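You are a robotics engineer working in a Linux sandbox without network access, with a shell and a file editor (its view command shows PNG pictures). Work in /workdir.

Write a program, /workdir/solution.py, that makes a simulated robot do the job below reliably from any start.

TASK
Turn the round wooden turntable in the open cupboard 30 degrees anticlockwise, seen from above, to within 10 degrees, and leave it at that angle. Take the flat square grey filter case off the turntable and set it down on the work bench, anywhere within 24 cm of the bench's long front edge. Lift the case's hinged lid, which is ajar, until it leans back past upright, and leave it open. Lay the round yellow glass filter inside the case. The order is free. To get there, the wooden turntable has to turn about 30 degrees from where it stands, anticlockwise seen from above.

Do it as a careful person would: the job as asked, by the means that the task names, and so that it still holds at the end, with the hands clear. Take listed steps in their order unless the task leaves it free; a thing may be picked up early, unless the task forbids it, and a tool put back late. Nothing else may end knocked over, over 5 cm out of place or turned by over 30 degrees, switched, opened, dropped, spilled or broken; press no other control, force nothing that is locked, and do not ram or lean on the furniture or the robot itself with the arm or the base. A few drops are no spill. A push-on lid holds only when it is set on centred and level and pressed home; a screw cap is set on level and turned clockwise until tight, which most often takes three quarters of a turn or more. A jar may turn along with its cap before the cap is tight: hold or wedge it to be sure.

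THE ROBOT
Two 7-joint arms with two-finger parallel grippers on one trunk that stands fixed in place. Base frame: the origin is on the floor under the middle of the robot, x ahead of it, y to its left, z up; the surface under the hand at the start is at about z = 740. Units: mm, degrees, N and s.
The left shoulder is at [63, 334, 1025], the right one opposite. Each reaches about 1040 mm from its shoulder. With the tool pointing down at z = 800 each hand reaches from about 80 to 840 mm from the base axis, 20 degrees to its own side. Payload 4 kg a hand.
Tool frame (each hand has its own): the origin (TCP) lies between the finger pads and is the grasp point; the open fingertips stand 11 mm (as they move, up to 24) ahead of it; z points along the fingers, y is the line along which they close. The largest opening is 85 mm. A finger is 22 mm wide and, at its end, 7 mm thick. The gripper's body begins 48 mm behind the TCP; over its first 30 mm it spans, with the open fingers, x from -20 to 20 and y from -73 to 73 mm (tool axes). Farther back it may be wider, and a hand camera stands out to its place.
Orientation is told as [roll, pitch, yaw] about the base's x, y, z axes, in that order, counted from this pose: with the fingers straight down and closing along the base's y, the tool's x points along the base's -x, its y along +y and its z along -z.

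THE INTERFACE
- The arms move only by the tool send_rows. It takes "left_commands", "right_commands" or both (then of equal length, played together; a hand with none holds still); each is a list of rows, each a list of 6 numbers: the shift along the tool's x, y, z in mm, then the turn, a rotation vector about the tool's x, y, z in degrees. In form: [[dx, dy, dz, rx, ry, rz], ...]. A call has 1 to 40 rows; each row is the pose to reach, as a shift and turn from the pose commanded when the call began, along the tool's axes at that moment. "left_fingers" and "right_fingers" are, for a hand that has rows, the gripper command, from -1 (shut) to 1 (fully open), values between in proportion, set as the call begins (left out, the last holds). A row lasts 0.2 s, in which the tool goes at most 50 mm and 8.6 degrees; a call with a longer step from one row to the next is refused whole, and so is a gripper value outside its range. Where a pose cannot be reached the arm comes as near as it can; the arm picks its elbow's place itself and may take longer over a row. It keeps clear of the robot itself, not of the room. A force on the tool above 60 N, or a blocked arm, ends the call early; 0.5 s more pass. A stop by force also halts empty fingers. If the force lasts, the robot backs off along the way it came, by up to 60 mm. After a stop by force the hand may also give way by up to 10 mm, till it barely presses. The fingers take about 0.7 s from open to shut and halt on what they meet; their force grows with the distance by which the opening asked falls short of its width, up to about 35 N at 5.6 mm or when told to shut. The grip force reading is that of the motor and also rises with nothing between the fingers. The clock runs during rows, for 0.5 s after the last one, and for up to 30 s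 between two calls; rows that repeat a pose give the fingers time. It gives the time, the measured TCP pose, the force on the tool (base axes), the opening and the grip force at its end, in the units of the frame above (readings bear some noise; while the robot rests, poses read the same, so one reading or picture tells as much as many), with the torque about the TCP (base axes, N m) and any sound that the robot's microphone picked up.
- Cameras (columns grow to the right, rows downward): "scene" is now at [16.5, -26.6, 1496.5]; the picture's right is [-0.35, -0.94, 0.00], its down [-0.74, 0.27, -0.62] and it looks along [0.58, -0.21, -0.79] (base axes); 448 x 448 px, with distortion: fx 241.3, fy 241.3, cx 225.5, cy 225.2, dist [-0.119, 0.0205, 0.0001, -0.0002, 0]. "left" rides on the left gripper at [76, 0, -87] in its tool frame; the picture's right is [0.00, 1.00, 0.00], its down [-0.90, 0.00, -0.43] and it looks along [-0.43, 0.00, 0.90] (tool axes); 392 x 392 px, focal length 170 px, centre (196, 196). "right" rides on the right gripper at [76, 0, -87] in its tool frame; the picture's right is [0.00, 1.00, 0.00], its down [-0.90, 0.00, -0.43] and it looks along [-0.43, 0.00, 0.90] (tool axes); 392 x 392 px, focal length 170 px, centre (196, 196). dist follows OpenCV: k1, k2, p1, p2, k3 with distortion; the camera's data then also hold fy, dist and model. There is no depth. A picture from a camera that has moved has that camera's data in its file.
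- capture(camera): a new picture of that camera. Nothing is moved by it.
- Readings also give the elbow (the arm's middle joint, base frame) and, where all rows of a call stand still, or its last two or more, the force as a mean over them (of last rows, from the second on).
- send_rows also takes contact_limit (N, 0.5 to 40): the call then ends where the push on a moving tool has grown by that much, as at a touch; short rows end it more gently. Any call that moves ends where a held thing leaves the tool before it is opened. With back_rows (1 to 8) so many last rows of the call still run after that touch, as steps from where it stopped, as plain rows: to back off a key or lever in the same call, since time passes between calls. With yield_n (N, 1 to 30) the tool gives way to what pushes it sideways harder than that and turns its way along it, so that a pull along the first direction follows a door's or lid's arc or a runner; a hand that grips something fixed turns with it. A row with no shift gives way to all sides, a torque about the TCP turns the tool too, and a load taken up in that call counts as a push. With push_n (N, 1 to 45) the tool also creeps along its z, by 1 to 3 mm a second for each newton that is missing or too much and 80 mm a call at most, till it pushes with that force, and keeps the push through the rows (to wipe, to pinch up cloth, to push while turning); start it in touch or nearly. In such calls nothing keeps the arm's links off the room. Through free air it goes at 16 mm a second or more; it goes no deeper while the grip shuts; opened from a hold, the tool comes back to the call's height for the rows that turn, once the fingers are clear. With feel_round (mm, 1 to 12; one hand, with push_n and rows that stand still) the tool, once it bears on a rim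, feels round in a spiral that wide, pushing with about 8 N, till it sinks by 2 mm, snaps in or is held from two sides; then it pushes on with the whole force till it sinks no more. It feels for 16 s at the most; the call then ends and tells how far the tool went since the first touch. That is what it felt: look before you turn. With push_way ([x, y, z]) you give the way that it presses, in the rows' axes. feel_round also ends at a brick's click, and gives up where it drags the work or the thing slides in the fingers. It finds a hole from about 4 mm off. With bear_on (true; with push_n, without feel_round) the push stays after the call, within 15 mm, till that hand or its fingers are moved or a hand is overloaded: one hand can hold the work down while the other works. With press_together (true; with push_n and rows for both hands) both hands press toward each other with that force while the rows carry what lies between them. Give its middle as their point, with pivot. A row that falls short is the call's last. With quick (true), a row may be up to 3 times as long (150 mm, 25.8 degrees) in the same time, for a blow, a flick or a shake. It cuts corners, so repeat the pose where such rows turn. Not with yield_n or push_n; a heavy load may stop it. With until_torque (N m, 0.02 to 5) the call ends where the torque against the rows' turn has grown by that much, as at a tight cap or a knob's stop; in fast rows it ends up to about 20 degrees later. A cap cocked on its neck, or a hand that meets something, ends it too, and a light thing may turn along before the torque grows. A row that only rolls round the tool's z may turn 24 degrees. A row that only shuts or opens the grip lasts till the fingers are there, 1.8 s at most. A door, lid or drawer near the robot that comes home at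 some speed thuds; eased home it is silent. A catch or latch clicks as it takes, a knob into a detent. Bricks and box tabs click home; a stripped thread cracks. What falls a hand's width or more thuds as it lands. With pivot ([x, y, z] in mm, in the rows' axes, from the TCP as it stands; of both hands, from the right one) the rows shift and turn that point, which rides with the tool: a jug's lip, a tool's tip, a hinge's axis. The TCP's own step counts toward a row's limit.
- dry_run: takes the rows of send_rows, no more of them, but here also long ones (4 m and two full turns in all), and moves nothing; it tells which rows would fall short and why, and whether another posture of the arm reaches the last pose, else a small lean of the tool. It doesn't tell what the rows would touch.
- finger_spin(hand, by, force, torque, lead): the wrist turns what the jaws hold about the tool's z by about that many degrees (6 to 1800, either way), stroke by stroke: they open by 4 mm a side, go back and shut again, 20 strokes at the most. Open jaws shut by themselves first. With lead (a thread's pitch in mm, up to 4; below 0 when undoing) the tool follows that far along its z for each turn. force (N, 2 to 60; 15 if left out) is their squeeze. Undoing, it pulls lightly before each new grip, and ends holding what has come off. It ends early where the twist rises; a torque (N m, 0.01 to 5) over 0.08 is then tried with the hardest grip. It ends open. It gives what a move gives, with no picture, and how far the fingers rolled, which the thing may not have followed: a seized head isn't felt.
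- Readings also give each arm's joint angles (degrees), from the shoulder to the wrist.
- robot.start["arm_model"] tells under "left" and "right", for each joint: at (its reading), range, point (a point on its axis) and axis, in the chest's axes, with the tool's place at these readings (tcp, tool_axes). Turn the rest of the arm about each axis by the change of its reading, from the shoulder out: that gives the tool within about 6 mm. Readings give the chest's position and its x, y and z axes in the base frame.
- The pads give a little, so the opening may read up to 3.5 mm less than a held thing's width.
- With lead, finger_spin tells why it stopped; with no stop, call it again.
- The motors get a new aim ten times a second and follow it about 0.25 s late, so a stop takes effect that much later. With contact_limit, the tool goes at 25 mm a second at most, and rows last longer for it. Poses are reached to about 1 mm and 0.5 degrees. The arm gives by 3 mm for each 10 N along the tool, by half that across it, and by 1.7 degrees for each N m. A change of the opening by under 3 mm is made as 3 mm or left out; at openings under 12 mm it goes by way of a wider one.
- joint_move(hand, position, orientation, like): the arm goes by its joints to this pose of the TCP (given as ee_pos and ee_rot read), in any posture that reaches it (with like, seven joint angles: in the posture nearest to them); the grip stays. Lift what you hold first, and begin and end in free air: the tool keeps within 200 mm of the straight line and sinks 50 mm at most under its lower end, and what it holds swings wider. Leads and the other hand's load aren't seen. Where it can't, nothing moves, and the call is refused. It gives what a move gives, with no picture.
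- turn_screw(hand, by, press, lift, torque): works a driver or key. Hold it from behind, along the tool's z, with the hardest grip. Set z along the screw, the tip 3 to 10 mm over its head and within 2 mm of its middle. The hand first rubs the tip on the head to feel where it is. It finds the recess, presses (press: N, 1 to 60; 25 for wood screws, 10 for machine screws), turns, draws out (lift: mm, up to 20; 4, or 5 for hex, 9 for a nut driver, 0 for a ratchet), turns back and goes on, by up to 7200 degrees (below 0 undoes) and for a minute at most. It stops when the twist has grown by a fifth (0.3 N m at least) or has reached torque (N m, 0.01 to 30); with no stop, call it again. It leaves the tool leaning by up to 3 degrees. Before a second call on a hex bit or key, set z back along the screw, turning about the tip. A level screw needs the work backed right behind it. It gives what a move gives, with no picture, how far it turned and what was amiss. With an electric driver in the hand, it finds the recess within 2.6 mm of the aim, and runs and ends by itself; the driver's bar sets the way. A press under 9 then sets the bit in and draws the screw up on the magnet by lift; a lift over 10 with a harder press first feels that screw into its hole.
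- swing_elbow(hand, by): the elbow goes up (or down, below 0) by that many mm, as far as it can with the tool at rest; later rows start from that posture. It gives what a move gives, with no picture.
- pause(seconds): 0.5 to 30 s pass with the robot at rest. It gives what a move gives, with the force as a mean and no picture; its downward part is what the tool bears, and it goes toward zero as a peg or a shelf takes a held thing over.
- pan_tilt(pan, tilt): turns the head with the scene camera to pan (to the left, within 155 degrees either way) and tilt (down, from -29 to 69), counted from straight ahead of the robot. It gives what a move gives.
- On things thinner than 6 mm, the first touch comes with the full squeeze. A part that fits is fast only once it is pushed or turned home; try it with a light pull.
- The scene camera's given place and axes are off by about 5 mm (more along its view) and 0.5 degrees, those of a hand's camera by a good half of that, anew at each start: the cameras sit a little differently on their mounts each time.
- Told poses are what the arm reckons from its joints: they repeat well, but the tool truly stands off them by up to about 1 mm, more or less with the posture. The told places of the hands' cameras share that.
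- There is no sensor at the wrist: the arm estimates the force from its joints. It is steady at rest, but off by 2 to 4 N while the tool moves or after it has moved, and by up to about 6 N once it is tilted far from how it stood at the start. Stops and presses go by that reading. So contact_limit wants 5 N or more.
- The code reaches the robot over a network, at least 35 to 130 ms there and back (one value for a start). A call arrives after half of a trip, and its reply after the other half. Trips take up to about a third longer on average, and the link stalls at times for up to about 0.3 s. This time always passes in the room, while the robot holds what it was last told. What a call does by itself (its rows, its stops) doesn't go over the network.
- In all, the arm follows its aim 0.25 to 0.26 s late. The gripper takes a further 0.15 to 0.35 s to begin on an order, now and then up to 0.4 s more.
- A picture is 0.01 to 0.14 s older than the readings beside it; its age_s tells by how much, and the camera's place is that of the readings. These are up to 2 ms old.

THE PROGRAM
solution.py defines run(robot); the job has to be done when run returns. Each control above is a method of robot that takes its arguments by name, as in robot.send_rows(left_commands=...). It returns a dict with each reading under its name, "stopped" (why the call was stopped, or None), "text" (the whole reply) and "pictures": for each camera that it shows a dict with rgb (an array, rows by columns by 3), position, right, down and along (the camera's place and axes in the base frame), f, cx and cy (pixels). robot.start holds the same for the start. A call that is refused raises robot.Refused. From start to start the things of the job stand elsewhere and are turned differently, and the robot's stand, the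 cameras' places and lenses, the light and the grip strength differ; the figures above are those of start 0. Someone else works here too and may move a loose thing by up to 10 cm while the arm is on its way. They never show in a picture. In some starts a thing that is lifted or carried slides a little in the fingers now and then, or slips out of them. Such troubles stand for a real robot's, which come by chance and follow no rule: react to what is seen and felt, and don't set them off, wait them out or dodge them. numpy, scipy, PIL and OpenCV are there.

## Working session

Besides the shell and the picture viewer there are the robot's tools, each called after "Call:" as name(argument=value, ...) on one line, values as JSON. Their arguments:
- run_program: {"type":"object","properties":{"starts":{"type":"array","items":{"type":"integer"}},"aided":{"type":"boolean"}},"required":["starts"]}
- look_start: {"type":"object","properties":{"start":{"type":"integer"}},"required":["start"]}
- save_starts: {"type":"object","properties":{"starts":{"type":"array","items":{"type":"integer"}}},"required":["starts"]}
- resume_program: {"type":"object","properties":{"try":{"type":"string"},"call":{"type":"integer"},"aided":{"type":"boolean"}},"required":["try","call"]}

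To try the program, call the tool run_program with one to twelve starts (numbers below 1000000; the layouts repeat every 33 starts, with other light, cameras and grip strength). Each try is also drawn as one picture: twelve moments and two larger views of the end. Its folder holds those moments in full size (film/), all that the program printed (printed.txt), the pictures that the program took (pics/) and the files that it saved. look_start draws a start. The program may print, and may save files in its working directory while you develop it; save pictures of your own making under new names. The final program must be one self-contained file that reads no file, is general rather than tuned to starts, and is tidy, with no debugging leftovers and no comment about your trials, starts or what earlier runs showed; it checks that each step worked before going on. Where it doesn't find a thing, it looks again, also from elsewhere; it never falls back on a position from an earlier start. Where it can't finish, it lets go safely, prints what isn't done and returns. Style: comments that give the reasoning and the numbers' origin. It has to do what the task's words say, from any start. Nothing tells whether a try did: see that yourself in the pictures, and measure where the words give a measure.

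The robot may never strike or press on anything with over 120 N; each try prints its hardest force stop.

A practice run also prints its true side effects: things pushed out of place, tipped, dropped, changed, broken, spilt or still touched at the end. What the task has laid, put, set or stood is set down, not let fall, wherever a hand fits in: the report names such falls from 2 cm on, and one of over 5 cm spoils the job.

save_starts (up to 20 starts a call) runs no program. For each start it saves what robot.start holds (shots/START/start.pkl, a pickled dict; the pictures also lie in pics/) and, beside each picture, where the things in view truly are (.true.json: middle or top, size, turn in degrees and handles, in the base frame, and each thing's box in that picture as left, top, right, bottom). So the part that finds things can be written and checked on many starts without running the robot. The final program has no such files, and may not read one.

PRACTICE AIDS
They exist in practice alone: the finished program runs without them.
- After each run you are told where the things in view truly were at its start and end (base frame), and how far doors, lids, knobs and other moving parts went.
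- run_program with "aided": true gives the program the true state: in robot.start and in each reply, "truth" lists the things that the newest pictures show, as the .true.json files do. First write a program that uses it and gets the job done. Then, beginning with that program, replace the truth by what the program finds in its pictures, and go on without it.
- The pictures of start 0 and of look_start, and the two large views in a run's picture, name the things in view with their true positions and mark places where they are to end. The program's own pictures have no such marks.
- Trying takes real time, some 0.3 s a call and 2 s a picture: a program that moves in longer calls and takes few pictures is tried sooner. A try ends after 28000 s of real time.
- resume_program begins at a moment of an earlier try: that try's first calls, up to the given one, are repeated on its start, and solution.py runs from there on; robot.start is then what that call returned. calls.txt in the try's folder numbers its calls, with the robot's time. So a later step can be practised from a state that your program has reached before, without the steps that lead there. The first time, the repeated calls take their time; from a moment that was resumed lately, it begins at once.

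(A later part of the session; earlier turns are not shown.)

Call:
run_program(starts=[309,311,312,313,320,328,329,327,305,325,299,301])

```text
start 309: the program ran to its end; ended at 208 s after 99 calls; force stops 0; side effects: none; picture: runs/069_start309/film.png
truly, at the start (base frame, mm): wooden turntable middle [960.0, -240.0, 973.0], turned to -0.0 degrees (shut 0.0, open 360.0); grey filter case middle [884.0, -135.0, 990.0], turned -135.0 degrees; bench front strip top [365.0, -50.0, 740.0], turned -90.0 degrees; grey filter case lid middle [888.0, -138.0, 1020.0], turned to 24.6 degrees (shut 0.0, open 125.0); yellow filter middle [374.0, 47.0, 743.0], turned 21.0 degrees; grey filter case top [885.0, -135.0, 986.0], turned -135.0 degrees; wide-angle lens front cap middle [532.0, 18.0, 841.0], turned -70.0 degrees; wide-angle lens focus ring middle [532.0, 18.0, 804.0], turned to 0.0 degrees (shut 0.0, open 120.0)
truly, at the end (base frame, mm): wooden turntable middle [960.0, -240.0, 973.0], turned to 29.5 degrees (shut 0.0, open 360.0); grey filter case middle [407.0, -259.0, 747.0], turned -180.0 degrees; bench front strip top [365.0, -50.0, 740.0], turned -90.0 degrees; grey filter case lid middle [407.0, -332.0, 798.0], turned to 118.0 degrees (shut 0.0, open 125.0); yellow filter middle [406.0, -260.0, 747.0], turned 21.0 degrees; grey filter case top [407.0, -259.0, 743.0], turned -180.0 degrees; ultra-wide lens front cap middle [530.0, -120.0, 799.0], turned -115.0 degrees; ultra-wide lens focus ring middle [530.0, -120.0, 787.0], turned to 0.0 degrees (shut 0.0, open 120.0); ultra-wide lens middle [530.0, -120.0, 771.0], turned -115.0 degrees; ultra-wide lens aperture ring middle [530.0, -120.0, 760.0], turned to 0.0 degrees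 (shut 0.0, open 51.0); wide-angle lens front cap middle [532.0, 18.0, 841.0], turned -70.0 degrees; reportage lens front cap middle [622.0, -50.0, 829.0], turned -82.0 degrees; wide-angle lens focus ring middle [532.0, 18.0, 804.0], turned to 0.0 degrees (shut 0.0, open 120.0); wide-angle lens middle [532.0, 18.0, 792.0], turned -70.0 degrees; reportage lens focus ring middle [622.0, -50.0, 799.0], turned to 0.0 degrees (shut 0.0, open 120.0); reportage lens middle [622.0, -50.0, 786.0], turned -82.0 degrees
truly, parts that move: wooden turntable turns from 0 (shut) to 360 (open) degrees: -0 at the start, -0 to 29.5 on the way, 29.5 at the end; grey filter case lid turns from 0 (shut) to 125 (open) degrees: 24.6 at the start, 23.5 to 118 on the way, 118 at the end; wide-angle lens focus ring turns from 0 (shut) to 120 (open) degrees: 0 at the start, 0 to 0 on the way, 0 at the end; cupboard wing latch turns from 0 (shut) to 90 (open) degrees: 90 at the start, 90 to 90 on the way, 90 at the end; right cupboard door turns from 0 (shut) to 128 (open) degrees: 128 at the start, 128 to 128 on the way, 128 at the end; ultra-wide lens focus ring turns from 0 (shut) to 120 (open) degrees: 0 at the start, 0 to 0 on the way, 0 at the end; reportage lens focus ring turns from 0 (shut) to 120 (open) degrees: 0 at the start, 0 to 0 on the way, 0 at the end; macro lens aperture ring turns from 0 (shut) to 60 (open) degrees: 0 at the start, 0 to 0 on the way, 0 at the end
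Done: turntable at 30 degrees, lid at 122 degrees.

start 311: the program ran to its end; ended at 359 s after 166 calls; force stops 0; side effects: none; picture: runs/069_start311/film.png
truly, at the start (base frame, mm): wooden turntable middle [910.0, -190.0, 973.0], turned to -0.0 degrees (shut 0.0, open 360.0); grey filter case middle [822.0, -103.0, 990.0], turned -81.0 degrees; bench front strip top [315.0, 0.0, 740.0], turned -90.0 degrees; grey filter case lid middle [827.0, -103.0, 1020.0], turned to 24.6 degrees (shut 0.0, open 125.0); yellow filter middle [327.0, 82.0, 743.0], turned -137.0 degrees; grey filter case top [823.0, -103.0, 986.0], turned -81.0 degrees; wide-angle lens front cap middle [482.0, 68.0, 841.0], turned -70.0 degrees; wide-angle lens focus ring middle [482.0, 68.0, 804.0], turned to 0.0 degrees (shut 0.0, open 120.0); cupboard wing latch middle [540.0, -545.0, 1172.0], turned to 90.0 degrees (shut 0.0, open 90.0); wide-angle lens middle [482.0, 68.0, 792.0], turned -70.0 degrees; reportage lens front cap middle [572.0, 0.0, 829.0], turned -82.0 degrees; ultra-wide lens front cap middle [480.0, -70.0, 799.0], turned -115.0 degrees
truly, at the end (base frame, mm): wooden turntable middle [910.0, -190.0, 973.0], turned to 29.8 degrees (shut 0.0, open 360.0); grey filter case middle [353.0, -257.0, 747.0], turned 180.0 degrees; bench front strip top [315.0, 0.0, 740.0], turned -90.0 degrees; grey filter case lid middle [353.0, -330.0, 798.0], turned to 117.8 degrees (shut 0.0, open 125.0); yellow filter middle [353.0, -259.0, 747.0], turned -136.0 degrees; grey filter case top [353.0, -258.0, 743.0], turned 180.0 degrees; ultra-wide lens front cap middle [480.0, -69.0, 799.0], turned -114.0 degrees; ultra-wide lens focus ring middle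 [480.0, -69.0, 787.0], turned to 0.0 degrees (shut 0.0, open 120.0); ultra-wide lens middle [480.0, -69.0, 771.0], turned -114.0 degrees; ultra-wide lens aperture ring middle [480.0, -69.0, 760.0], turned to 0.0 degrees (shut 0.0, open 51.0); right cupboard door middle [646.0, -455.0, 990.0], turned to 128.0 degrees (shut 0.0, open 128.0); cupboard wing latch middle [540.0, -545.0, 1172.0], turned to 90.0 degrees (shut 0.0, open 90.0); wide-angle lens front cap middle [482.0, 68.0, 841.0], turned -70.0 degrees; reportage lens front cap middle [572.0, 0.0, 829.0], turned -82.0 degrees; wide-angle lens focus ring middle [482.0, 68.0, 804.0], turned to 0.0 degrees (shut 0.0, open 120.0); reportage lens focus ring middle [572.0, 0.0, 799.0], turned to 0.0 degrees (shut 0.0, open 120.0)
truly, parts that move: wooden turntable turns from 0 (shut) to 360 (open) degrees: -0 at the start, -0 to 29.8 on the way, 29.8 at the end; grey filter case lid turns from 0 (shut) to 125 (open) degrees: 24.6 at the start, 18.8 to 118.2 on the way, 117.8 at the end; wide-angle lens focus ring turns from 0 (shut) to 120 (open) degrees: 0 at the start, 0 to 0 on the way, 0 at the end; cupboard wing latch turns from 0 (shut) to 90 (open) degrees: 90 at the start, 90 to 90 on the way, 90 at the end; right cupboard door turns from 0 (shut) to 128 (open) degrees: 128 at the start, 128 to 128 on the way, 128 at the end; telephoto lens aperture ring turns from 0 (shut) to 51 (open) degrees: 0 at the start, 0 to 0 on the way, 0 at the end; telephoto lens focus ring turns from 0 (shut) to 120 (open) degrees: 0 at the start, 0 to 0 on the way, 0 at the end; portrait lens focus ring turns from 0 (shut) to 120 (open) degrees: 0 at the start, 0 to 0 on the way, 0 at the end
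setting the case on the bench: stopped in row 36 (right hand): the held thing left the tool; the commanded pose is now the measured one
setting the case on the bench: the case is no longer where it was
Done: turntable at 30 degrees, lid at 120 degrees.

start 312: the program ran to its end; ended at 242 s after 113 calls; force stops 0; side effects: none; picture: runs/069_start312/film.png
truly, at the start (base frame, mm): wooden turntable middle [910.0, -190.0, 973.0], turned to -0.0 degrees (shut 0.0, open 360.0); grey filter case middle [854.0, -118.0, 990.0], turned -72.0 degrees; bench front strip top [315.0, 0.0, 740.0], turned -90.0 degrees; grey filter case lid middle [859.0, -117.0, 1020.0], turned to 24.6 degrees (shut 0.0, open 125.0); yellow filter middle [321.0, 82.0, 743.0], turned -117.0 degrees; grey filter case top [855.0, -118.0, 986.0], turned -72.0 degrees; wide-angle lens front cap middle [482.0, 68.0, 841.0], turned -70.0 degrees; cupboard wing latch middle [540.0, -545.0, 1172.0], turned to 90.0 degrees (shut 0.0, open 90.0); wide-angle lens focus ring middle [482.0, 68.0, 804.0], turned to 0.0 degrees (shut 0.0, open 120.0); wide-angle lens middle [482.0, 68.0, 792.0], turned -70.0 degrees
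truly, at the end (base frame, mm): wooden turntable middle [910.0, -190.0, 973.0], turned to 29.2 degrees (shut 0.0, open 360.0); grey filter case middle [339.0, -257.0, 747.0], turned -164.0 degrees; bench front strip top [315.0, 0.0, 740.0], turned -90.0 degrees; grey filter case lid middle [359.0, -328.0, 798.0], turned to 118.3 degrees (shut 0.0, open 125.0); yellow filter middle [339.0, -260.0, 747.0], turned -117.0 degrees; grey filter case top [339.0, -258.0, 743.0], turned -164.0 degrees; ultra-wide lens front cap middle [480.0, -70.0, 799.0], turned -115.0 degrees; ultra-wide lens focus ring middle [480.0, -70.0, 787.0], turned to 0.0 degrees (shut 0.0, open 120.0); ultra-wide lens middle [480.0, -70.0, 771.0], turned -115.0 degrees; ultra-wide lens aperture ring middle [480.0, -70.0, 760.0], turned to 0.0 degrees (shut 0.0, open 51.0); right cupboard door middle [646.0, -455.0, 990.0], turned to 128.0 degrees (shut 0.0, open 128.0); wide-angle lens front cap middle [482.0, 68.0, 841.0], turned -70.0 degrees; reportage lens front cap middle [572.0, 0.0, 829.0], turned -82.0 degrees; wide-angle lens focus ring middle [482.0, 68.0, 804.0], turned to 0.0 degrees (shut 0.0, open 120.0); reportage lens focus ring middle [572.0, 0.0, 799.0], turned to 0.0 degrees (shut 0.0, open 120.0); wide-angle lens middle [482.0, 68.0, 792.0], turned -70.0 degrees
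truly, parts that move: wooden turntable turns from 0 (shut) to 360 (open) degrees: -0 at the start, -0.2 to 29.2 on the way, 29.2 at the end; grey filter case lid turns from 0 (shut) to 125 (open) degrees: 24.6 at the start, 22 to 118.4 on the way, 118.3 at the end; cupboard wing latch turns from 0 (shut) to 90 (open) degrees: 90 at the start, 90 to 90 on the way, 90 at the end; wide-angle lens focus ring turns from 0 (shut) to 120 (open) degrees: 0 at the start, 0 to 0 on the way, 0 at the end; right cupboard door turns from 0 (shut) to 128 (open) degrees: 128 at the start, 128 to 128 on the way, 128 at the end; telephoto lens aperture ring turns from 0 (shut) to 51 (open) degrees: 0 at the start, 0 to 0 on the way, 0 at the end; telephoto lens focus ring turns from 0 (shut) to 120 (open) degrees: 0 at the start, 0 to 0 on the way, 0 at the end; portrait lens focus ring turns from 0 (shut) to 120 (open) degrees: 0 at the start, 0 to 0 on the way, 0 at the end
laying the filter in the case: the filter is no longer where it was
Done: turntable at 29 degrees, lid at 119 degrees.

start 313: the program ran to its end; ended at 324 s after 133 calls; force stops 0; side effects: none; picture: runs/069_start313/film.png
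truly, at the start (base frame, mm): wooden turntable middle [910.0, -190.0, 973.0], turned to -0.0 degrees (shut 0.0, open 360.0); grey filter case middle [832.0, -114.0, 990.0], turned 45.0 degrees; bench front strip top [315.0, 0.0, 740.0], turned -90.0 degrees; grey filter case lid middle [828.0, -110.0, 1020.0], turned to 24.6 degrees (shut 0.0, open 125.0); yellow filter middle [360.0, 55.0, 743.0], turned -128.0 degrees; grey filter case top [831.0, -113.0, 986.0], turned 45.0 degrees; wide-angle lens front cap middle [482.0, 68.0, 841.0], turned -70.0 degrees; wide-angle lens focus ring middle [482.0, 68.0, 804.0], turned to 0.0 degrees (shut 0.0, open 120.0); wide-angle lens middle [482.0, 68.0, 792.0], turned -70.0 degrees; reportage lens front cap middle [572.0, 0.0, 829.0], turned -82.0 degrees; ultra-wide lens front cap middle [480.0, -70.0, 799.0], turned -115.0 degrees
truly, at the end (base frame, mm): wooden turntable middle [910.0, -190.0, 973.0], turned to 29.1 degrees (shut 0.0, open 360.0); grey filter case middle [335.0, -532.0, 747.0], turned -120.0 degrees; bench front strip top [315.0, 0.0, 740.0], turned -90.0 degrees; grey filter case lid middle [398.0, -568.0, 797.0], turned to 118.5 degrees (shut 0.0, open 125.0); yellow filter middle [335.0, -532.0, 747.0], turned -128.0 degrees; grey filter case top [335.0, -532.0, 743.0], turned -120.0 degrees; ultra-wide lens front cap middle [480.0, -70.0, 799.0], turned -115.0 degrees; ultra-wide lens focus ring middle [480.0, -70.0, 787.0], turned to 0.0 degrees (shut 0.0, open 120.0); ultra-wide lens middle [480.0, -70.0, 771.0], turned -115.0 degrees; ultra-wide lens aperture ring middle [480.0, -70.0, 760.0], turned to 0.0 degrees (shut 0.0, open 51.0); right cupboard door middle [646.0, -455.0, 990.0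], turned to 128.0 degrees (shut 0.0, open 128.0); wide-angle lens front cap middle [482.0, 68.0, 841.0], turned -70.0 degrees; reportage lens front cap middle [572.0, 0.0, 829.0], turned -82.0 degrees; wide-angle lens focus ring middle [482.0, 68.0, 804.0], turned to 0.0 degrees (shut 0.0, open 120.0); reportage lens focus ring middle [572.0, 0.0, 799.0], turned to 0.0 degrees (shut 0.0, open 120.0); wide-angle lens middle [482.0, 68.0, 792.0], turned -70.0 degrees
truly, parts that move: wooden turntable turns from 0 (shut) to 360 (open) degrees: -0 at the start, -14.6 to 29.1 on the way, 29.1 at the end; grey filter case lid turns from 0 (shut) to 125 (open) degrees: 24.6 at the start, 22.8 to 118.6 on the way, 118.5 at the end; wide-angle lens focus ring turns from 0 (shut) to 120 (open) degrees: 0 at the start, 0 to 0 on the way, 0 at the end; right cupboard door turns from 0 (shut) to 128 (open) degrees: 128 at the start, 128 to 128 on the way, 128 at the end; cupboard wing latch turns from 0 (shut) to 90 (open) degrees: 90 at the start, 90 to 90 on the way, 90 at the end; telephoto lens aperture ring turns from 0 (shut) to 51 (open) degrees: 0 at the start, 0 to 0 on the way, 0 at the end; portrait lens focus ring turns from 0 (shut) to 120 (open) degrees: 0 at the start, 0 to 0 on the way, 0 at the end; macro lens aperture ring turns from 0 (shut) to 60 (open) degrees: 0 at the start, 0 to 0 on the way, 0 at the end
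Done: turntable at 29 degrees, lid at 119 degrees.

start 320: the program ran to its end; ended at 235 s after 97 calls; force stops 0; side effects: none; picture: runs/069_start320/film.png
truly, at the start (base frame, mm): wooden turntable middle [910.0, -190.0, 973.0], turned to -0.0 degrees (shut 0.0, open 360.0); grey filter case middle [848.0, -123.0, 990.0], turned -4.0 degrees; bench front strip top [315.0, 0.0, 740.0], turned -90.0 degrees; grey filter case lid middle [848.0, -118.0, 1020.0], turned to 24.6 degrees (shut 0.0, open 125.0); yellow filter middle [221.0, 22.0, 743.0], turned 168.0 degrees; grey filter case top [848.0, -122.0, 986.0], turned -4.0 degrees; wide-angle lens front cap middle [482.0, 68.0, 841.0], turned -70.0 degrees; cupboard wing latch middle [540.0, -545.0, 1172.0], turned to 90.0 degrees (shut 0.0, open 90.0); wide-angle lens focus ring middle [482.0, 68.0, 804.0], turned to 0.0 degrees (shut 0.0, open 120.0); wide-angle lens middle [482.0, 68.0, 792.0], turned -70.0 degrees; reportage lens front cap middle [572.0, 0.0, 829.0], turned -82.0 degrees; ultra-wide lens front cap middle [480.0, -70.0, 799.0], turned -115.0 degrees
truly, at the end (base frame, mm): wooden turntable middle [910.0, -190.0, 973.0], turned to 28.8 degrees (shut 0.0, open 360.0); grey filter case middle [342.0, -141.0, 747.0], turned -60.0 degrees; bench front strip top [315.0, 0.0, 740.0], turned -90.0 degrees; grey filter case lid middle [406.0, -105.0, 798.0], turned to 118.1 degrees (shut 0.0, open 125.0); yellow filter middle [345.0, -141.0, 747.0], turned 169.0 degrees; grey filter case top [343.0, -141.0, 743.0], turned -60.0 degrees; ultra-wide lens front cap middle [480.0, -70.0, 799.0], turned -115.0 degrees; ultra-wide lens focus ring middle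 [480.0, -70.0, 787.0], turned to 0.0 degrees (shut 0.0, open 120.0); ultra-wide lens middle [480.0, -70.0, 771.0], turned -115.0 degrees; right cupboard door middle [646.0, -455.0, 990.0], turned to 128.0 degrees (shut 0.0, open 128.0); wide-angle lens front cap middle [482.0, 68.0, 841.0], turned -70.0 degrees; reportage lens front cap middle [572.0, 0.0, 829.0], turned -82.0 degrees; wide-angle lens focus ring middle [482.0, 68.0, 804.0], turned to 0.0 degrees (shut 0.0, open 120.0); reportage lens focus ring middle [572.0, 0.0, 799.0], turned to 0.0 degrees (shut 0.0, open 120.0); wide-angle lens middle [482.0, 68.0, 792.0], turned -70.0 degrees; reportage lens middle [572.0, 0.0, 786.0], turned -82.0 degrees
truly, parts that move: wooden turntable turns from 0 (shut) to 360 (open) degrees: -0 at the start, -0 to 28.8 on the way, 28.8 at the end; grey filter case lid turns from 0 (shut) to 125 (open) degrees: 24.6 at the start, 22.9 to 118.1 on the way, 118.1 at the end; cupboard wing latch turns from 0 (shut) to 90 (open) degrees: 90 at the start, 90 to 90 on the way, 90 at the end; wide-angle lens focus ring turns from 0 (shut) to 120 (open) degrees: 0 at the start, 0 to 0 on the way, 0 at the end; right cupboard door turns from 0 (shut) to 128 (open) degrees: 128 at the start, 128 to 128 on the way, 128 at the end; telephoto lens aperture ring turns from 0 (shut) to 51 (open) degrees: 0 at the start, 0 to 0 on the way, 0 at the end; telephoto lens focus ring turns from 0 (shut) to 120 (open) degrees: 0 at the start, 0 to 0 on the way, 0 at the end; portrait lens focus ring turns from 0 (shut) to 120 (open) degrees: 0 at the start, 0 to 0 on the way, 0 at the end
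Done: turntable at 28 degrees, lid at 119 degrees.

start 328: the program ran to its end; ended at 205 s after 36 calls; force stops 0; side effects: none; picture: runs/069_start328/film.png
truly, at the start (base frame, mm): wooden turntable middle [960.0, -190.0, 973.0], turned to -0.0 degrees (shut 0.0, open 360.0); grey filter case middle [896.0, -121.0, 990.0], turned -85.0 degrees; bench front strip top [365.0, 0.0, 740.0], turned -90.0 degrees; grey filter case lid middle [901.0, -121.0, 1020.0], turned to 24.6 degrees (shut 0.0, open 125.0); yellow filter middle [405.0, 62.0, 743.0], turned -3.0 degrees; grey filter case top [897.0, -121.0, 986.0], turned -85.0 degrees; wide-angle lens front cap middle [532.0, 68.0, 841.0], turned -70.0 degrees; wide-angle lens focus ring middle [532.0, 68.0, 804.0], turned to 0.0 degrees (shut 0.0, open 120.0)
truly, at the end (base frame, mm): wooden turntable middle [960.0, -190.0, 973.0], turned to 29.2 degrees (shut 0.0, open 360.0); grey filter case middle [883.0, -229.0, 990.0], turned -54.0 degrees; bench front strip top [365.0, 0.0, 740.0], turned -90.0 degrees; grey filter case lid middle [887.0, -226.0, 1020.0], turned to 24.6 degrees (shut 0.0, open 125.0); yellow filter middle [405.0, 62.0, 743.0], turned -3.0 degrees; grey filter case top [884.0, -229.0, 986.0], turned -54.0 degrees; ultra-wide lens front cap middle [530.0, -70.0, 799.0], turned -115.0 degrees; ultra-wide lens focus ring middle [530.0, -70.0, 787.0], turned to 0.0 degrees (shut 0.0, open 120.0); ultra-wide lens middle [530.0, -70.0, 771.0], turned -115.0 degrees; ultra-wide lens aperture ring middle [530.0, -70.0, 760.0], turned to 0.0 degrees (shut 0.0, open 51.0); right cupboard door middle [696.0, -455.0, 990.0], turned to 128.0 degrees (shut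 0.0, open 128.0); wide-angle lens front cap middle [532.0, 68.0, 841.0], turned -70.0 degrees; reportage lens front cap middle [622.0, 0.0, 829.0], turned -82.0 degrees; wide-angle lens focus ring middle [532.0, 68.0, 804.0], turned to 0.0 degrees (shut 0.0, open 120.0); reportage lens focus ring middle [622.0, 0.0, 799.0], turned to 0.0 degrees (shut 0.0, open 120.0); wide-angle lens middle [532.0, 68.0, 792.0], turned -70.0 degrees
truly, parts that move: wooden turntable turns from 0 (shut) to 360 (open) degrees: -0 at the start, -0.2 to 29.2 on the way, 29.2 at the end; grey filter case lid turns from 0 (shut) to 125 (open) degrees: 24.6 at the start, 24.6 to 24.6 on the way, 24.6 at the end; wide-angle lens focus ring turns from 0 (shut) to 120 (open) degrees: 0 at the start, 0 to 0 on the way, 0 at the end; right cupboard door turns from 0 (shut) to 128 (open) degrees: 128 at the start, 128 to 128 on the way, 128 at the end; cupboard wing latch turns from 0 (shut) to 90 (open) degrees: 90 at the start, 90 to 90 on the way, 90 at the end; ultra-wide lens focus ring turns from 0 (shut) to 120 (open) degrees: 0 at the start, 0 to 0 on the way, 0 at the end; telephoto lens aperture ring turns from 0 (shut) to 51 (open) degrees: 0 at the start, 0 to 0 on the way, 0 at the end; portrait lens focus ring turns from 0 (shut) to 120 (open) degrees: 0 at the start, 0 to 0 on the way, 0 at the end
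setting the case on the bench: there is no free place for the case
setting the case on the bench: there is no free place for the case
setting the case on the bench: there is no free place for the case
setting the case on the bench: there is no free place for the case
setting the case on the bench: there is no free place for the case
setting the case on the bench: there is no free place for the case
setting the case on the bench: there is no free place for the case
setting the case on the bench: there is no free place for the case
setting the case on the bench: there is no free place for the case
setting the case on the bench: there is no free place for the case
Not done: setting the case on the bench, opening the lid, laying the filter in the case

start 329: the program ran to its end; ended at 248 s after 105 calls; force stops 0; side effects: none; picture: runs/069_start329/film.png
truly, at the start (base frame, mm): wooden turntable middle [910.0, -190.0, 973.0], turned to -0.0 degrees (shut 0.0, open 360.0); grey filter case middle [844.0, -119.0, 990.0], turned -56.0 degrees; bench front strip top [315.0, 0.0, 740.0], turned -90.0 degrees; grey filter case lid middle [848.0, -116.0, 1020.0], turned to 24.6 degrees (shut 0.0, open 125.0); yellow filter middle [360.0, 64.0, 743.0], turned 110.0 degrees; grey filter case top [845.0, -118.0, 986.0], turned -56.0 degrees; wide-angle lens front cap middle [482.0, 68.0, 841.0], turned -70.0 degrees; cupboard wing latch middle [540.0, -545.0, 1172.0], turned to 90.0 degrees (shut 0.0, open 90.0); wide-angle lens focus ring middle [482.0, 68.0, 804.0], turned to 0.0 degrees (shut 0.0, open 120.0); wide-angle lens middle [482.0, 68.0, 792.0], turned -70.0 degrees; reportage lens front cap middle [572.0, 0.0, 829.0], turned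 -82.0 degrees; ultra-wide lens front cap middle [480.0, -70.0, 799.0], turned -115.0 degrees
truly, at the end (base frame, mm): wooden turntable middle [910.0, -190.0, 973.0], turned to 29.5 degrees (shut 0.0, open 360.0); grey filter case middle [337.0, -497.0, 747.0], turned -120.0 degrees; bench front strip top [315.0, 0.0, 740.0], turned -90.0 degrees; grey filter case lid middle [401.0, -534.0, 797.0], turned to 118.3 degrees (shut 0.0, open 125.0); yellow filter middle [339.0, -497.0, 747.0], turned 109.0 degrees; grey filter case top [338.0, -498.0, 743.0], turned -120.0 degrees; ultra-wide lens front cap middle [480.0, -70.0, 799.0], turned -115.0 degrees; ultra-wide lens focus ring middle [480.0, -70.0, 787.0], turned to 0.0 degrees (shut 0.0, open 120.0); ultra-wide lens middle [480.0, -70.0, 771.0], turned -115.0 degrees; ultra-wide lens aperture ring middle [480.0, -70.0, 760.0], turned to 0.0 degrees (shut 0.0, open 51.0); right cupboard door middle [646.0, -455.0, 990.0], turned to 128.0 degrees (shut 0.0, open 128.0); wide-angle lens front cap middle [482.0, 68.0, 841.0], turned -70.0 degrees; reportage lens front cap middle [572.0, 0.0, 829.0], turned -82.0 degrees; wide-angle lens focus ring middle [482.0, 68.0, 804.0], turned to 0.0 degrees (shut 0.0, open 120.0); reportage lens focus ring middle [572.0, 0.0, 799.0], turned to 0.0 degrees (shut 0.0, open 120.0); wide-angle lens middle [482.0, 68.0, 792.0], turned -70.0 degrees
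truly, parts that move: wooden turntable turns from 0 (shut) to 360 (open) degrees: -0 at the start, -0 to 29.5 on the way, 29.5 at the end; grey filter case lid turns from 0 (shut) to 125 (open) degrees: 24.6 at the start, 23.2 to 118.3 on the way, 118.3 at the end; cupboard wing latch turns from 0 (shut) to 90 (open) degrees: 90 at the start, 90 to 90 on the way, 90 at the end; wide-angle lens focus ring turns from 0 (shut) to 120 (open) degrees: 0 at the start, 0 to 0 on the way, 0 at the end; right cupboard door turns from 0 (shut) to 128 (open) degrees: 128 at the start, 128 to 128 on the way, 128 at the end; telephoto lens aperture ring turns from 0 (shut) to 51 (open) degrees: 0 at the start, 0 to 0 on the way, 0 at the end; telephoto lens focus ring turns from 0 (shut) to 120 (open) degrees: 0 at the start, 0 to 0 on the way, 0 at the end; portrait lens focus ring turns from 0 (shut) to 120 (open) degrees: 0 at the start, 0 to 0 on the way, 0 at the end
Done: turntable at 29 degrees, lid at 117 degrees.

start 327: the program ran to its end; ended at 202 s after 92 calls; force stops 0; side effects: none; picture: runs/069_start327/film.png
truly, at the start (base frame, mm): wooden turntable middle [910.0, -190.0, 973.0], turned to -0.0 degrees (shut 0.0, open 360.0); grey filter case middle [834.0, -85.0, 990.0], turned -135.0 degrees; bench front strip top [315.0, 0.0, 740.0], turned -90.0 degrees; grey filter case lid middle [838.0, -88.0, 1020.0], turned to 24.6 degrees (shut 0.0, open 125.0); yellow filter middle [268.0, 68.0, 743.0], turned -86.0 degrees; grey filter case top [835.0, -85.0, 986.0], turned -135.0 degrees; wide-angle lens front cap middle [482.0, 68.0, 841.0], turned -70.0 degrees; wide-angle lens focus ring middle [482.0, 68.0, 804.0],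 turned to 0.0 degrees (shut 0.0, open 120.0); cupboard wing latch middle [540.0, -545.0, 1172.0], turned to 90.0 degrees (shut 0.0, open 90.0); wide-angle lens middle [482.0, 68.0, 792.0], turned -70.0 degrees; reportage lens front cap middle [572.0, 0.0, 829.0], turned -82.0 degrees; ultra-wide lens front cap middle [480.0, -70.0, 799.0], turned -115.0 degrees
truly, at the end (base frame, mm): wooden turntable middle [910.0, -189.0, 973.0], turned to 31.0 degrees (shut 0.0, open 360.0); grey filter case middle [359.0, -258.0, 747.0], turned 180.0 degrees; bench front strip top [315.0, 0.0, 740.0], turned -90.0 degrees; grey filter case lid middle [359.0, -331.0, 798.0], turned to 118.1 degrees (shut 0.0, open 125.0); yellow filter middle [359.0, -258.0, 747.0], turned -85.0 degrees; grey filter case top [359.0, -259.0, 743.0], turned 180.0 degrees; ultra-wide lens front cap middle [480.0, -70.0, 799.0], turned -115.0 degrees; ultra-wide lens focus ring middle [480.0, -70.0, 787.0], turned to 0.0 degrees (shut 0.0, open 120.0); ultra-wide lens middle [480.0, -70.0, 771.0], turned -115.0 degrees; ultra-wide lens aperture ring middle [480.0, -70.0, 760.0], turned to 0.0 degrees (shut 0.0, open 51.0); right cupboard door middle [646.0, -455.0, 990.0], turned to 128.0 degrees (shut 0.0, open 128.0); cupboard wing latch middle [540.0, -545.0, 1172.0], turned to 90.0 degrees (shut 0.0, open 90.0); wide-angle lens front cap middle [482.0, 68.0, 841.0], turned -70.0 degrees; reportage lens front cap middle [572.0, 0.0, 829.0], turned -82.0 degrees; wide-angle lens focus ring middle [482.0, 68.0, 804.0], turned to 0.0 degrees (shut 0.0, open 120.0); reportage lens focus ring middle [572.0, 0.0, 799.0], turned to 0.0 degrees (shut 0.0, open 120.0)
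truly, parts that move: wooden turntable turns from 0 (shut) to 360 (open) degrees: -0 at the start, -0 to 31 on the way, 31 at the end; grey filter case lid turns from 0 (shut) to 125 (open) degrees: 24.6 at the start, 24.1 to 118.1 on the way, 118.1 at the end; wide-angle lens focus ring turns from 0 (shut) to 120 (open) degrees: 0 at the start, 0 to 0 on the way, 0 at the end; cupboard wing latch turns from 0 (shut) to 90 (open) degrees: 90 at the start, 90 to 90 on the way, 90 at the end; right cupboard door turns from 0 (shut) to 128 (open) degrees: 128 at the start, 128 to 128 on the way, 128 at the end; telephoto lens aperture ring turns from 0 (shut) to 51 (open) degrees: 0 at the start, 0 to 0 on the way, 0 at the end; portrait lens focus ring turns from 0 (shut) to 120 (open) degrees: 0 at the start, 0 to 0 on the way, 0 at the end; telephoto lens focus ring turns from 0 (shut) to 120 (open) degrees: 0 at the start, 0 to 0 on the way, 0 at the end
Done: turntable at 30 degrees, lid at 122 degrees.

start 305: the program ran to its end; ended at 355 s after 153 calls; force stops 0; side effects: none; picture: runs/069_start305/film.png
truly, at the start (base frame, mm): wooden turntable middle [910.0, -190.0, 973.0], turned to -0.0 degrees (shut 0.0, open 360.0); grey filter case middle [834.0, -85.0, 990.0], turned -135.0 degrees; bench front strip top [315.0, 0.0, 740.0], turned -90.0 degrees; grey filter case lid middle [838.0, -88.0, 1020.0], turned to 24.6 degrees (shut 0.0, open 125.0); yellow filter middle [260.0, 101.0, 743.0], turned -91.0 degrees; grey filter case top [835.0, -85.0, 986.0], turned -135.0 degrees; wide-angle lens front cap middle [482.0, 68.0, 841.0], turned -70.0 degrees; wide-angle lens focus ring middle [482.0, 68.0, 804.0], turned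 to 0.0 degrees (shut 0.0, open 120.0); wide-angle lens middle [482.0, 68.0, 792.0], turned -70.0 degrees; cupboard wing latch middle [540.0, -545.0, 1172.0], turned to 90.0 degrees (shut 0.0, open 90.0); reportage lens front cap middle [572.0, 0.0, 829.0], turned -82.0 degrees; ultra-wide lens front cap middle [480.0, -70.0, 799.0], turned -115.0 degrees
truly, at the end (base frame, mm): wooden turntable middle [910.0, -190.0, 973.0], turned to 30.0 degrees (shut 0.0, open 360.0); grey filter case middle [359.0, -256.0, 747.0], turned 178.0 degrees; bench front strip top [315.0, 0.0, 740.0], turned -90.0 degrees; grey filter case lid middle [356.0, -329.0, 798.0], turned to 118.2 degrees (shut 0.0, open 125.0); yellow filter middle [359.0, -258.0, 747.0], turned -91.0 degrees; grey filter case top [359.0, -257.0, 743.0], turned 178.0 degrees; ultra-wide lens front cap middle [477.0, -69.0, 799.0], turned -116.0 degrees; ultra-wide lens focus ring middle [477.0, -69.0, 787.0], turned to 0.1 degrees (shut 0.0, open 120.0); ultra-wide lens middle [477.0, -69.0, 771.0], turned -116.0 degrees; ultra-wide lens aperture ring middle [477.0, -69.0, 760.0], turned to 0.0 degrees (shut 0.0, open 51.0); right cupboard door middle [646.0, -455.0, 990.0], turned to 128.0 degrees (shut 0.0, open 128.0); wide-angle lens front cap middle [482.0, 68.0, 841.0], turned -70.0 degrees; reportage lens front cap middle [572.0, 0.0, 829.0], turned -82.0 degrees; wide-angle lens focus ring middle [482.0, 68.0, 804.0], turned to 0.0 degrees (shut 0.0, open 120.0); reportage lens focus ring middle [572.0, 0.0, 799.0], turned to 0.0 degrees (shut 0.0, open 120.0); wide-angle lens middle [482.0, 68.0, 792.0], turned -70.0 degrees
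truly, parts that move: wooden turntable turns from 0 (shut) to 360 (open) degrees: -0 at the start, -0 to 30 on the way, 30 at the end; grey filter case lid turns from 0 (shut) to 125 (open) degrees: 24.6 at the start, 21.7 to 118.6 on the way, 118.2 at the end; wide-angle lens focus ring turns from 0 (shut) to 120 (open) degrees: 0 at the start, 0 to 0 on the way, 0 at the end; cupboard wing latch turns from 0 (shut) to 90 (open) degrees: 90 at the start, 90 to 90 on the way, 90 at the end; right cupboard door turns from 0 (shut) to 128 (open) degrees: 128 at the start, 128 to 128 on the way, 128 at the end; telephoto lens aperture ring turns from 0 (shut) to 51 (open) degrees: 0 at the start, 0 to 0 on the way, 0 at the end; telephoto lens focus ring turns from 0 (shut) to 120 (open) degrees: 0 at the start, 0 to 0 on the way, 0 at the end; portrait lens focus ring turns from 0 (shut) to 120 (open) degrees: 0 at the start, 0 to 0 on the way, 0 at the end
setting the case on the bench: stopped in row 8 (right hand): the held thing left the tool; the commanded pose is now the measured one
Done: turntable at 30 degrees, lid at 120 degrees.

start 325: the program ran to its end; ended at 307 s after 151 calls; force stops 0; side effects: none; picture: runs/069_start325/film.png
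truly, at the start (base frame, mm): wooden turntable middle [910.0, -190.0, 973.0], turned to -0.0 degrees (shut 0.0, open 360.0); grey filter case middle [834.0, -85.0, 990.0], turned -135.0 degrees; bench front strip top [315.0, 0.0, 740.0], turned -90.0 degrees; grey filter case lid middle [838.0, -88.0, 1020.0], turned to 24.6 degrees (shut 0.0, open 125.0); yellow filter middle [351.0, 114.0, 743.0], turned 72.0 degrees; grey filter case top [835.0, -85.0, 986.0], turned -135.0 degrees; wide-angle lens front cap middle [482.0, 68.0, 841.0], turned -70.0 degrees; cupboard wing latch middle [540.0, -545.0, 1172.0], turned to 90.0 degrees (shut 0.0, open 90.0); wide-angle lens focus ring middle [482.0, 68.0, 804.0], turned to 0.0 degrees (shut 0.0, open 120.0); wide-angle lens middle [482.0, 68.0, 792.0], turned -70.0 degrees; reportage lens front cap middle [572.0, 0.0, 829.0], turned -82.0 degrees
truly, at the end (base frame, mm): wooden turntable middle [910.0, -190.0, 973.0], turned to 28.8 degrees (shut 0.0, open 360.0); grey filter case middle [354.0, -260.0, 747.0], turned -179.0 degrees; bench front strip top [315.0, 0.0, 740.0], turned -90.0 degrees; grey filter case lid middle [355.0, -333.0, 798.0], turned to 118.2 degrees (shut 0.0, open 125.0); yellow filter middle [353.0, -261.0, 747.0], turned 117.0 degrees; grey filter case top [354.0, -261.0, 743.0], turned -179.0 degrees; ultra-wide lens front cap middle [480.0, -70.0, 799.0], turned -115.0 degrees; ultra-wide lens focus ring middle [480.0, -70.0, 787.0], turned to 0.0 degrees (shut 0.0, open 120.0); ultra-wide lens middle [480.0, -70.0, 771.0], turned -115.0 degrees; right cupboard door middle [646.0, -455.0, 990.0], turned to 128.0 degrees (shut 0.0, open 128.0); wide-angle lens front cap middle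 [482.0, 68.0, 841.0], turned -70.0 degrees; reportage lens front cap middle [572.0, 0.0, 829.0], turned -82.0 degrees; wide-angle lens focus ring middle [482.0, 68.0, 804.0], turned to 0.0 degrees (shut 0.0, open 120.0); reportage lens focus ring middle [572.0, 0.0, 799.0], turned to 0.0 degrees (shut 0.0, open 120.0); wide-angle lens middle [482.0, 68.0, 792.0], turned -70.0 degrees; reportage lens middle [572.0, 0.0, 786.0], turned -82.0 degrees
truly, parts that move: wooden turntable turns from 0 (shut) to 360 (open) degrees: -0 at the start, -0.2 to 28.8 on the way, 28.8 at the end; grey filter case lid turns from 0 (shut) to 125 (open) degrees: 24.6 at the start, 24.6 to 118.6 on the way, 118.2 at the end; cupboard wing latch turns from 0 (shut) to 90 (open) degrees: 90 at the start, 90 to 90 on the way, 90 at the end; wide-angle lens focus ring turns from 0 (shut) to 120 (open) degrees: 0 at the start, 0 to 0 on the way, 0 at the end; right cupboard door turns from 0 (shut) to 128 (open) degrees: 128 at the start, 128 to 128 on the way, 128 at the end; telephoto lens aperture ring turns from 0 (shut) to 51 (open) degrees: 0 at the start, 0 to 0 on the way, 0 at the end; portrait lens focus ring turns from 0 (shut) to 120 (open) degrees: 0 at the start, 0 to 0 on the way, 0 at the end; telephoto lens focus ring turns from 0 (shut) to 120 (open) degrees: 0 at the start, 0 to 0 on the way, 0 at the end
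setting the case on the bench: stopped in row 33 (right hand): the held thing left the tool; the commanded pose is now the measured one
setting the case on the bench: stopped in row 5 (right hand): the held thing left the tool; the commanded pose is now the measured one
Done: turntable at 28 degrees, lid at 119 degrees.

start 299: the program ran to its end; ended at 254 s after 121 calls; force stops 0; side effects: none; picture: runs/069_start299/film.png
truly, at the start (base frame, mm): wooden turntable middle [910.0, -140.0, 973.0], turned to -0.0 degrees (shut 0.0, open 360.0); grey filter case middle [834.0, -34.0, 990.0], turned -135.0 degrees; bench front strip top [315.0, 50.0, 740.0], turned -90.0 degrees; grey filter case lid middle [838.0, -38.0, 1020.0], turned to 24.6 degrees (shut 0.0, open 125.0); yellow filter middle [234.0, 153.0, 743.0], turned 10.0 degrees; grey filter case top [835.0, -35.0, 986.0], turned -135.0 degrees; cupboard wing latch middle [540.0, -495.0, 1172.0], turned to 90.0 degrees (shut 0.0, open 90.0); wide-angle lens front cap middle [482.0, 118.0, 841.0], turned -70.0 degrees; wide-angle lens focus ring middle [482.0, 118.0, 804.0], turned to 0.0 degrees (shut 0.0, open 120.0); wide-angle lens middle [482.0, 118.0, 792.0], turned -70.0 degrees; right cupboard door middle [646.0, -405.0, 990.0], turned to 128.0 degrees (shut 0.0, open 128.0)
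truly, at the end (base frame, mm): wooden turntable middle [910.0, -140.0, 973.0], turned to 29.2 degrees (shut 0.0, open 360.0); grey filter case middle [355.0, -257.0, 747.0], turned 180.0 degrees; bench front strip top [315.0, 50.0, 740.0], turned -90.0 degrees; grey filter case lid middle [354.0, -330.0, 797.0], turned to 118.3 degrees (shut 0.0, open 125.0); yellow filter middle [355.0, -258.0, 747.0], turned 17.0 degrees; grey filter case top [355.0, -257.0, 743.0], turned 180.0 degrees; ultra-wide lens front cap middle [480.0, -20.0, 799.0], turned -115.0 degrees; right cupboard door middle [646.0, -405.0, 990.0], turned to 128.0 degrees (shut 0.0, open 128.0); ultra-wide lens focus ring middle [480.0, -20.0, 787.0], turned to 0.0 degrees (shut 0.0, open 120.0); ultra-wide lens middle [480.0, -20.0, 771.0], turned -115.0 degrees; ultra-wide lens aperture ring middle [480.0, -20.0, 760.0], turned to 0.0 degrees (shut 0.0, open 51.0); rear lens cap middle [480.0, -20.0, 747.0], turned -115.0 degrees; reportage lens front cap middle [572.0, 50.0, 829.0], turned -82.0 degrees; camera battery middle [506.0, -540.0, 750.0], turned -70.0 degrees; wide-angle lens front cap middle [482.0, 118.0, 841.0], turned -70.0 degrees
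truly, parts that move: wooden turntable turns from 0 (shut) to 360 (open) degrees: -0 at the start, -0 to 29.2 on the way, 29.2 at the end; grey filter case lid turns from 0 (shut) to 125 (open) degrees: 24.6 at the start, 21.2 to 118.3 on the way, 118.3 at the end; cupboard wing latch turns from 0 (shut) to 90 (open) degrees: 90 at the start, 90 to 90 on the way, 90 at the end; wide-angle lens focus ring turns from 0 (shut) to 120 (open) degrees: 0 at the start, 0 to 0 on the way, 0 at the end; right cupboard door turns from 0 (shut) to 128 (open) degrees: 128 at the start, 128 to 128 on the way, 128 at the end; telephoto lens aperture ring turns from 0 (shut) to 51 (open) degrees: 0 at the start, 0 to 0 on the way, 0 at the end; telephoto lens focus ring turns from 0 (shut) to 120 (open) degrees: 0 at the start, 0 to 0 on the way, 0 at the end; portrait lens focus ring turns from 0 (shut) to 120 (open) degrees: 0 at the start, 0 to 0 on the way, 0 at the end
opening the lid: the case is no longer where it was
Done: turntable at 29 degrees, lid at 123 degrees.

start 301: the program ran to its end; ended at 215 s after 101 calls; force stops 0; side effects: none; picture: runs/069_start301/film.png
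truly, at the start (base frame, mm): wooden turntable middle [960.0, -240.0, 973.0], turned to -0.0 degrees (shut 0.0, open 360.0); grey filter case middle [884.0, -135.0, 990.0], turned -135.0 degrees; bench front strip top [365.0, -50.0, 740.0], turned -90.0 degrees; grey filter case lid middle [888.0, -138.0, 1020.0], turned to 24.6 degrees (shut 0.0, open 125.0); yellow filter middle [414.0, 63.0, 743.0], turned -134.0 degrees; grey filter case top [885.0, -135.0, 986.0], turned -135.0 degrees; wide-angle lens front cap middle [532.0, 18.0, 841.0], turned -70.0 degrees; wide-angle lens focus ring middle [532.0, 18.0, 804.0], turned to 0.0 degrees (shut 0.0, open 120.0)
truly, at the end (base frame, mm): wooden turntable middle [960.0, -240.0, 973.0], turned to 30.0 degrees (shut 0.0, open 360.0); grey filter case middle [410.0, -256.0, 747.0], turned -179.0 degrees; bench front strip top [365.0, -50.0, 740.0], turned -90.0 degrees; grey filter case lid middle [410.0, -328.0, 798.0], turned to 117.9 degrees (shut 0.0, open 125.0); yellow filter middle [410.0, -257.0, 747.0], turned -44.0 degrees; grey filter case top [410.0, -256.0, 743.0], turned -179.0 degrees; ultra-wide lens front cap middle [530.0, -120.0, 799.0], turned -115.0 degrees; ultra-wide lens focus ring middle [530.0, -120.0, 787.0], turned to 0.0 degrees (shut 0.0, open 120.0); ultra-wide lens middle [530.0, -120.0, 771.0], turned -115.0 degrees; ultra-wide lens aperture ring middle [530.0, -120.0, 760.0], turned to 0.0 degrees (shut 0.0, open 51.0); wide-angle lens front cap middle [532.0, 18.0, 841.0], turned -70.0 degrees; reportage lens front cap middle [622.0, -50.0, 829.0], turned -82.0 degrees; wide-angle lens focus ring middle [532.0, 18.0, 804.0], turned to 0.0 degrees (shut 0.0, open 120.0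); wide-angle lens middle [532.0, 18.0, 792.0], turned -70.0 degrees; reportage lens focus ring middle [622.0, -50.0, 799.0], turned to 0.0 degrees (shut 0.0, open 120.0); reportage lens middle [622.0, -50.0, 786.0], turned -82.0 degrees
truly, parts that move: wooden turntable turns from 0 (shut) to 360 (open) degrees: -0 at the start, -0.1 to 30 on the way, 30 at the end; grey filter case lid turns from 0 (shut) to 125 (open) degrees: 24.6 at the start, 24.4 to 117.9 on the way, 117.9 at the end; wide-angle lens focus ring turns from 0 (shut) to 120 (open) degrees: 0 at the start, 0 to 0 on the way, 0 at the end; right cupboard door turns from 0 (shut) to 128 (open) degrees: 128 at the start, 128 to 128 on the way, 128 at the end; ultra-wide lens focus ring turns from 0 (shut) to 120 (open) degrees: 0 at the start, 0 to 0 on the way, 0 at the end; ultra-wide lens aperture ring turns from 0 (shut) to 51 (open) degrees: 0 at the start, 0 to 0 on the way, 0 at the end; reportage lens focus ring turns from 0 (shut) to 120 (open) degrees: 0 at the start, 0 to 0 on the way, 0 at the end; telephoto lens aperture ring turns from 0 (shut) to 51 (open) degrees: 0 at the start, 0 to 0 on the way, 0 at the end
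Done: turntable at 29 degrees, lid at 123 degrees.
```

```bash
cd /workdir && cp -r dev/src dev/src_069 && ls runs/069_start328/pics | grep png | tr '\n' ' '; cat dev/src/35_bench.py; P=runs/069_start328/pics; python dev/mont.py v/f328.png 0.8 3 $(ls $P/*.png | head -5) $(ls $P/*.png | tail -1)
```

```text
000_left.png 000_right.png 000_scene.png 004_right.png 006_scene.png 013_right.png 031_right.png 032_right.png 034_right.png 036_right.png 038_right.png 040_right.png 042_right.png 044_right.png 046_right.png 048_right.png 050_right.png def find_filter(view, near, reach):
    """Where the filter lies within reach of a place, at that place's height.

    Also gives the match, up to 1, with a yellow disc that has nothing yellow round it.
    """
    cell = max(1.0, reach / 150)
    steps, span = np.arange(-reach - 40, reach + 40, cell), np.arange(-(38 // cell), 38 // cell + 1) * cell
    places = near + grid(steps, steps, 0)
    _, green, blue = np.moveaxis(blurred(view.rgb, 0.8), -1, 0)
    yellow = (green - blue) / (green + blue + 10)       # bench 0.1 to 0.2, glass over 0.5
    yellow = view.sample(np.clip((yellow - 0.25) / 0.15, 0, 1), places)
    radius = norm(grid(span, span, 0))
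    glass, round_it = radius < GLASS_RADIUS, (radius >= GLASS_RADIUS) & (radius < 38)
    match = cv2.filter2D(yellow, -1, glass / glass.sum() - round_it / round_it.sum())
    return places.reshape(-1, 3)[blurred(match, 2).argmax()], float(match.max())


def find_bench_edge(view):
    """The x of the bench's front edge: the farthest line across the front with dark beyond it.

    The floor may be as light as the bench, but the robot's dark base lies behind at least an
    eighth of the edge. So the edge scores over 1, and joints between planks under 0.1.
    """
    xs = np.arange(100.0, 420.0, 2.0)
    places, light = grid(xs, np.arange(-300, 300, 5), BENCH_Z), np.log(view.rgb.mean(axis=2) + 5)
    drop = view.sample(light, places + 4 * X) - view.sample(light, places - 4 * X)
    line = view.edge_strength(places, Y).mean(axis=1) * np.percentile(drop, 88, axis=1)
    peaks = xs[(line > 0.3) & (line == ndimage.maximum_filter1d(line, 7))]
    return peaks[-1] if len(peaks) else None


def bare_bench(view, places):
    """Which places have the bench's wood behind them; shadows on it keep its hue."""
    front = grid(np.arange(260, 500, 10), np.arange(-500, 500, 10), BENCH_Z)
    front = front[view.covers(front)][None]     # most of this is bare, so it tells the wood's colour
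    warm, light = blurred(view.warmth, 0.8), blurred(view.rgb.mean(axis=2), 1.0)
    wood = ((warm > 0.4 * np.median(view.sample(warm, front)))
            & (light > 0.3 * np.median(view.sample(light, front))))
    # Shiny things mirror the wood in streaks; shrinking the wood by 3 pixels wipes those out.
    return view.sample(ndimage.binary_erosion(wood, iterations=3).astype(np.float32), places) > 0.5
```

View /workdir/v/f328.png

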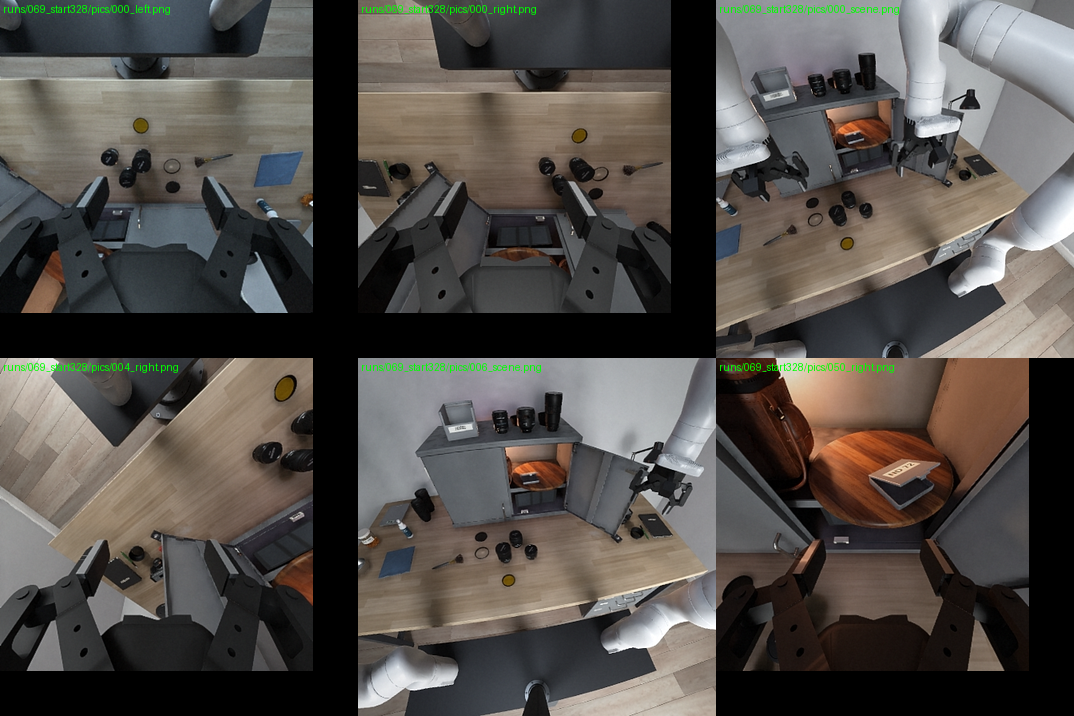

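Call:
save_starts(starts=[328])

```text
shots/328: start.pkl, pics/000_scene.true.json, pics/000_right.true.json, pics/000_left.true.json
```

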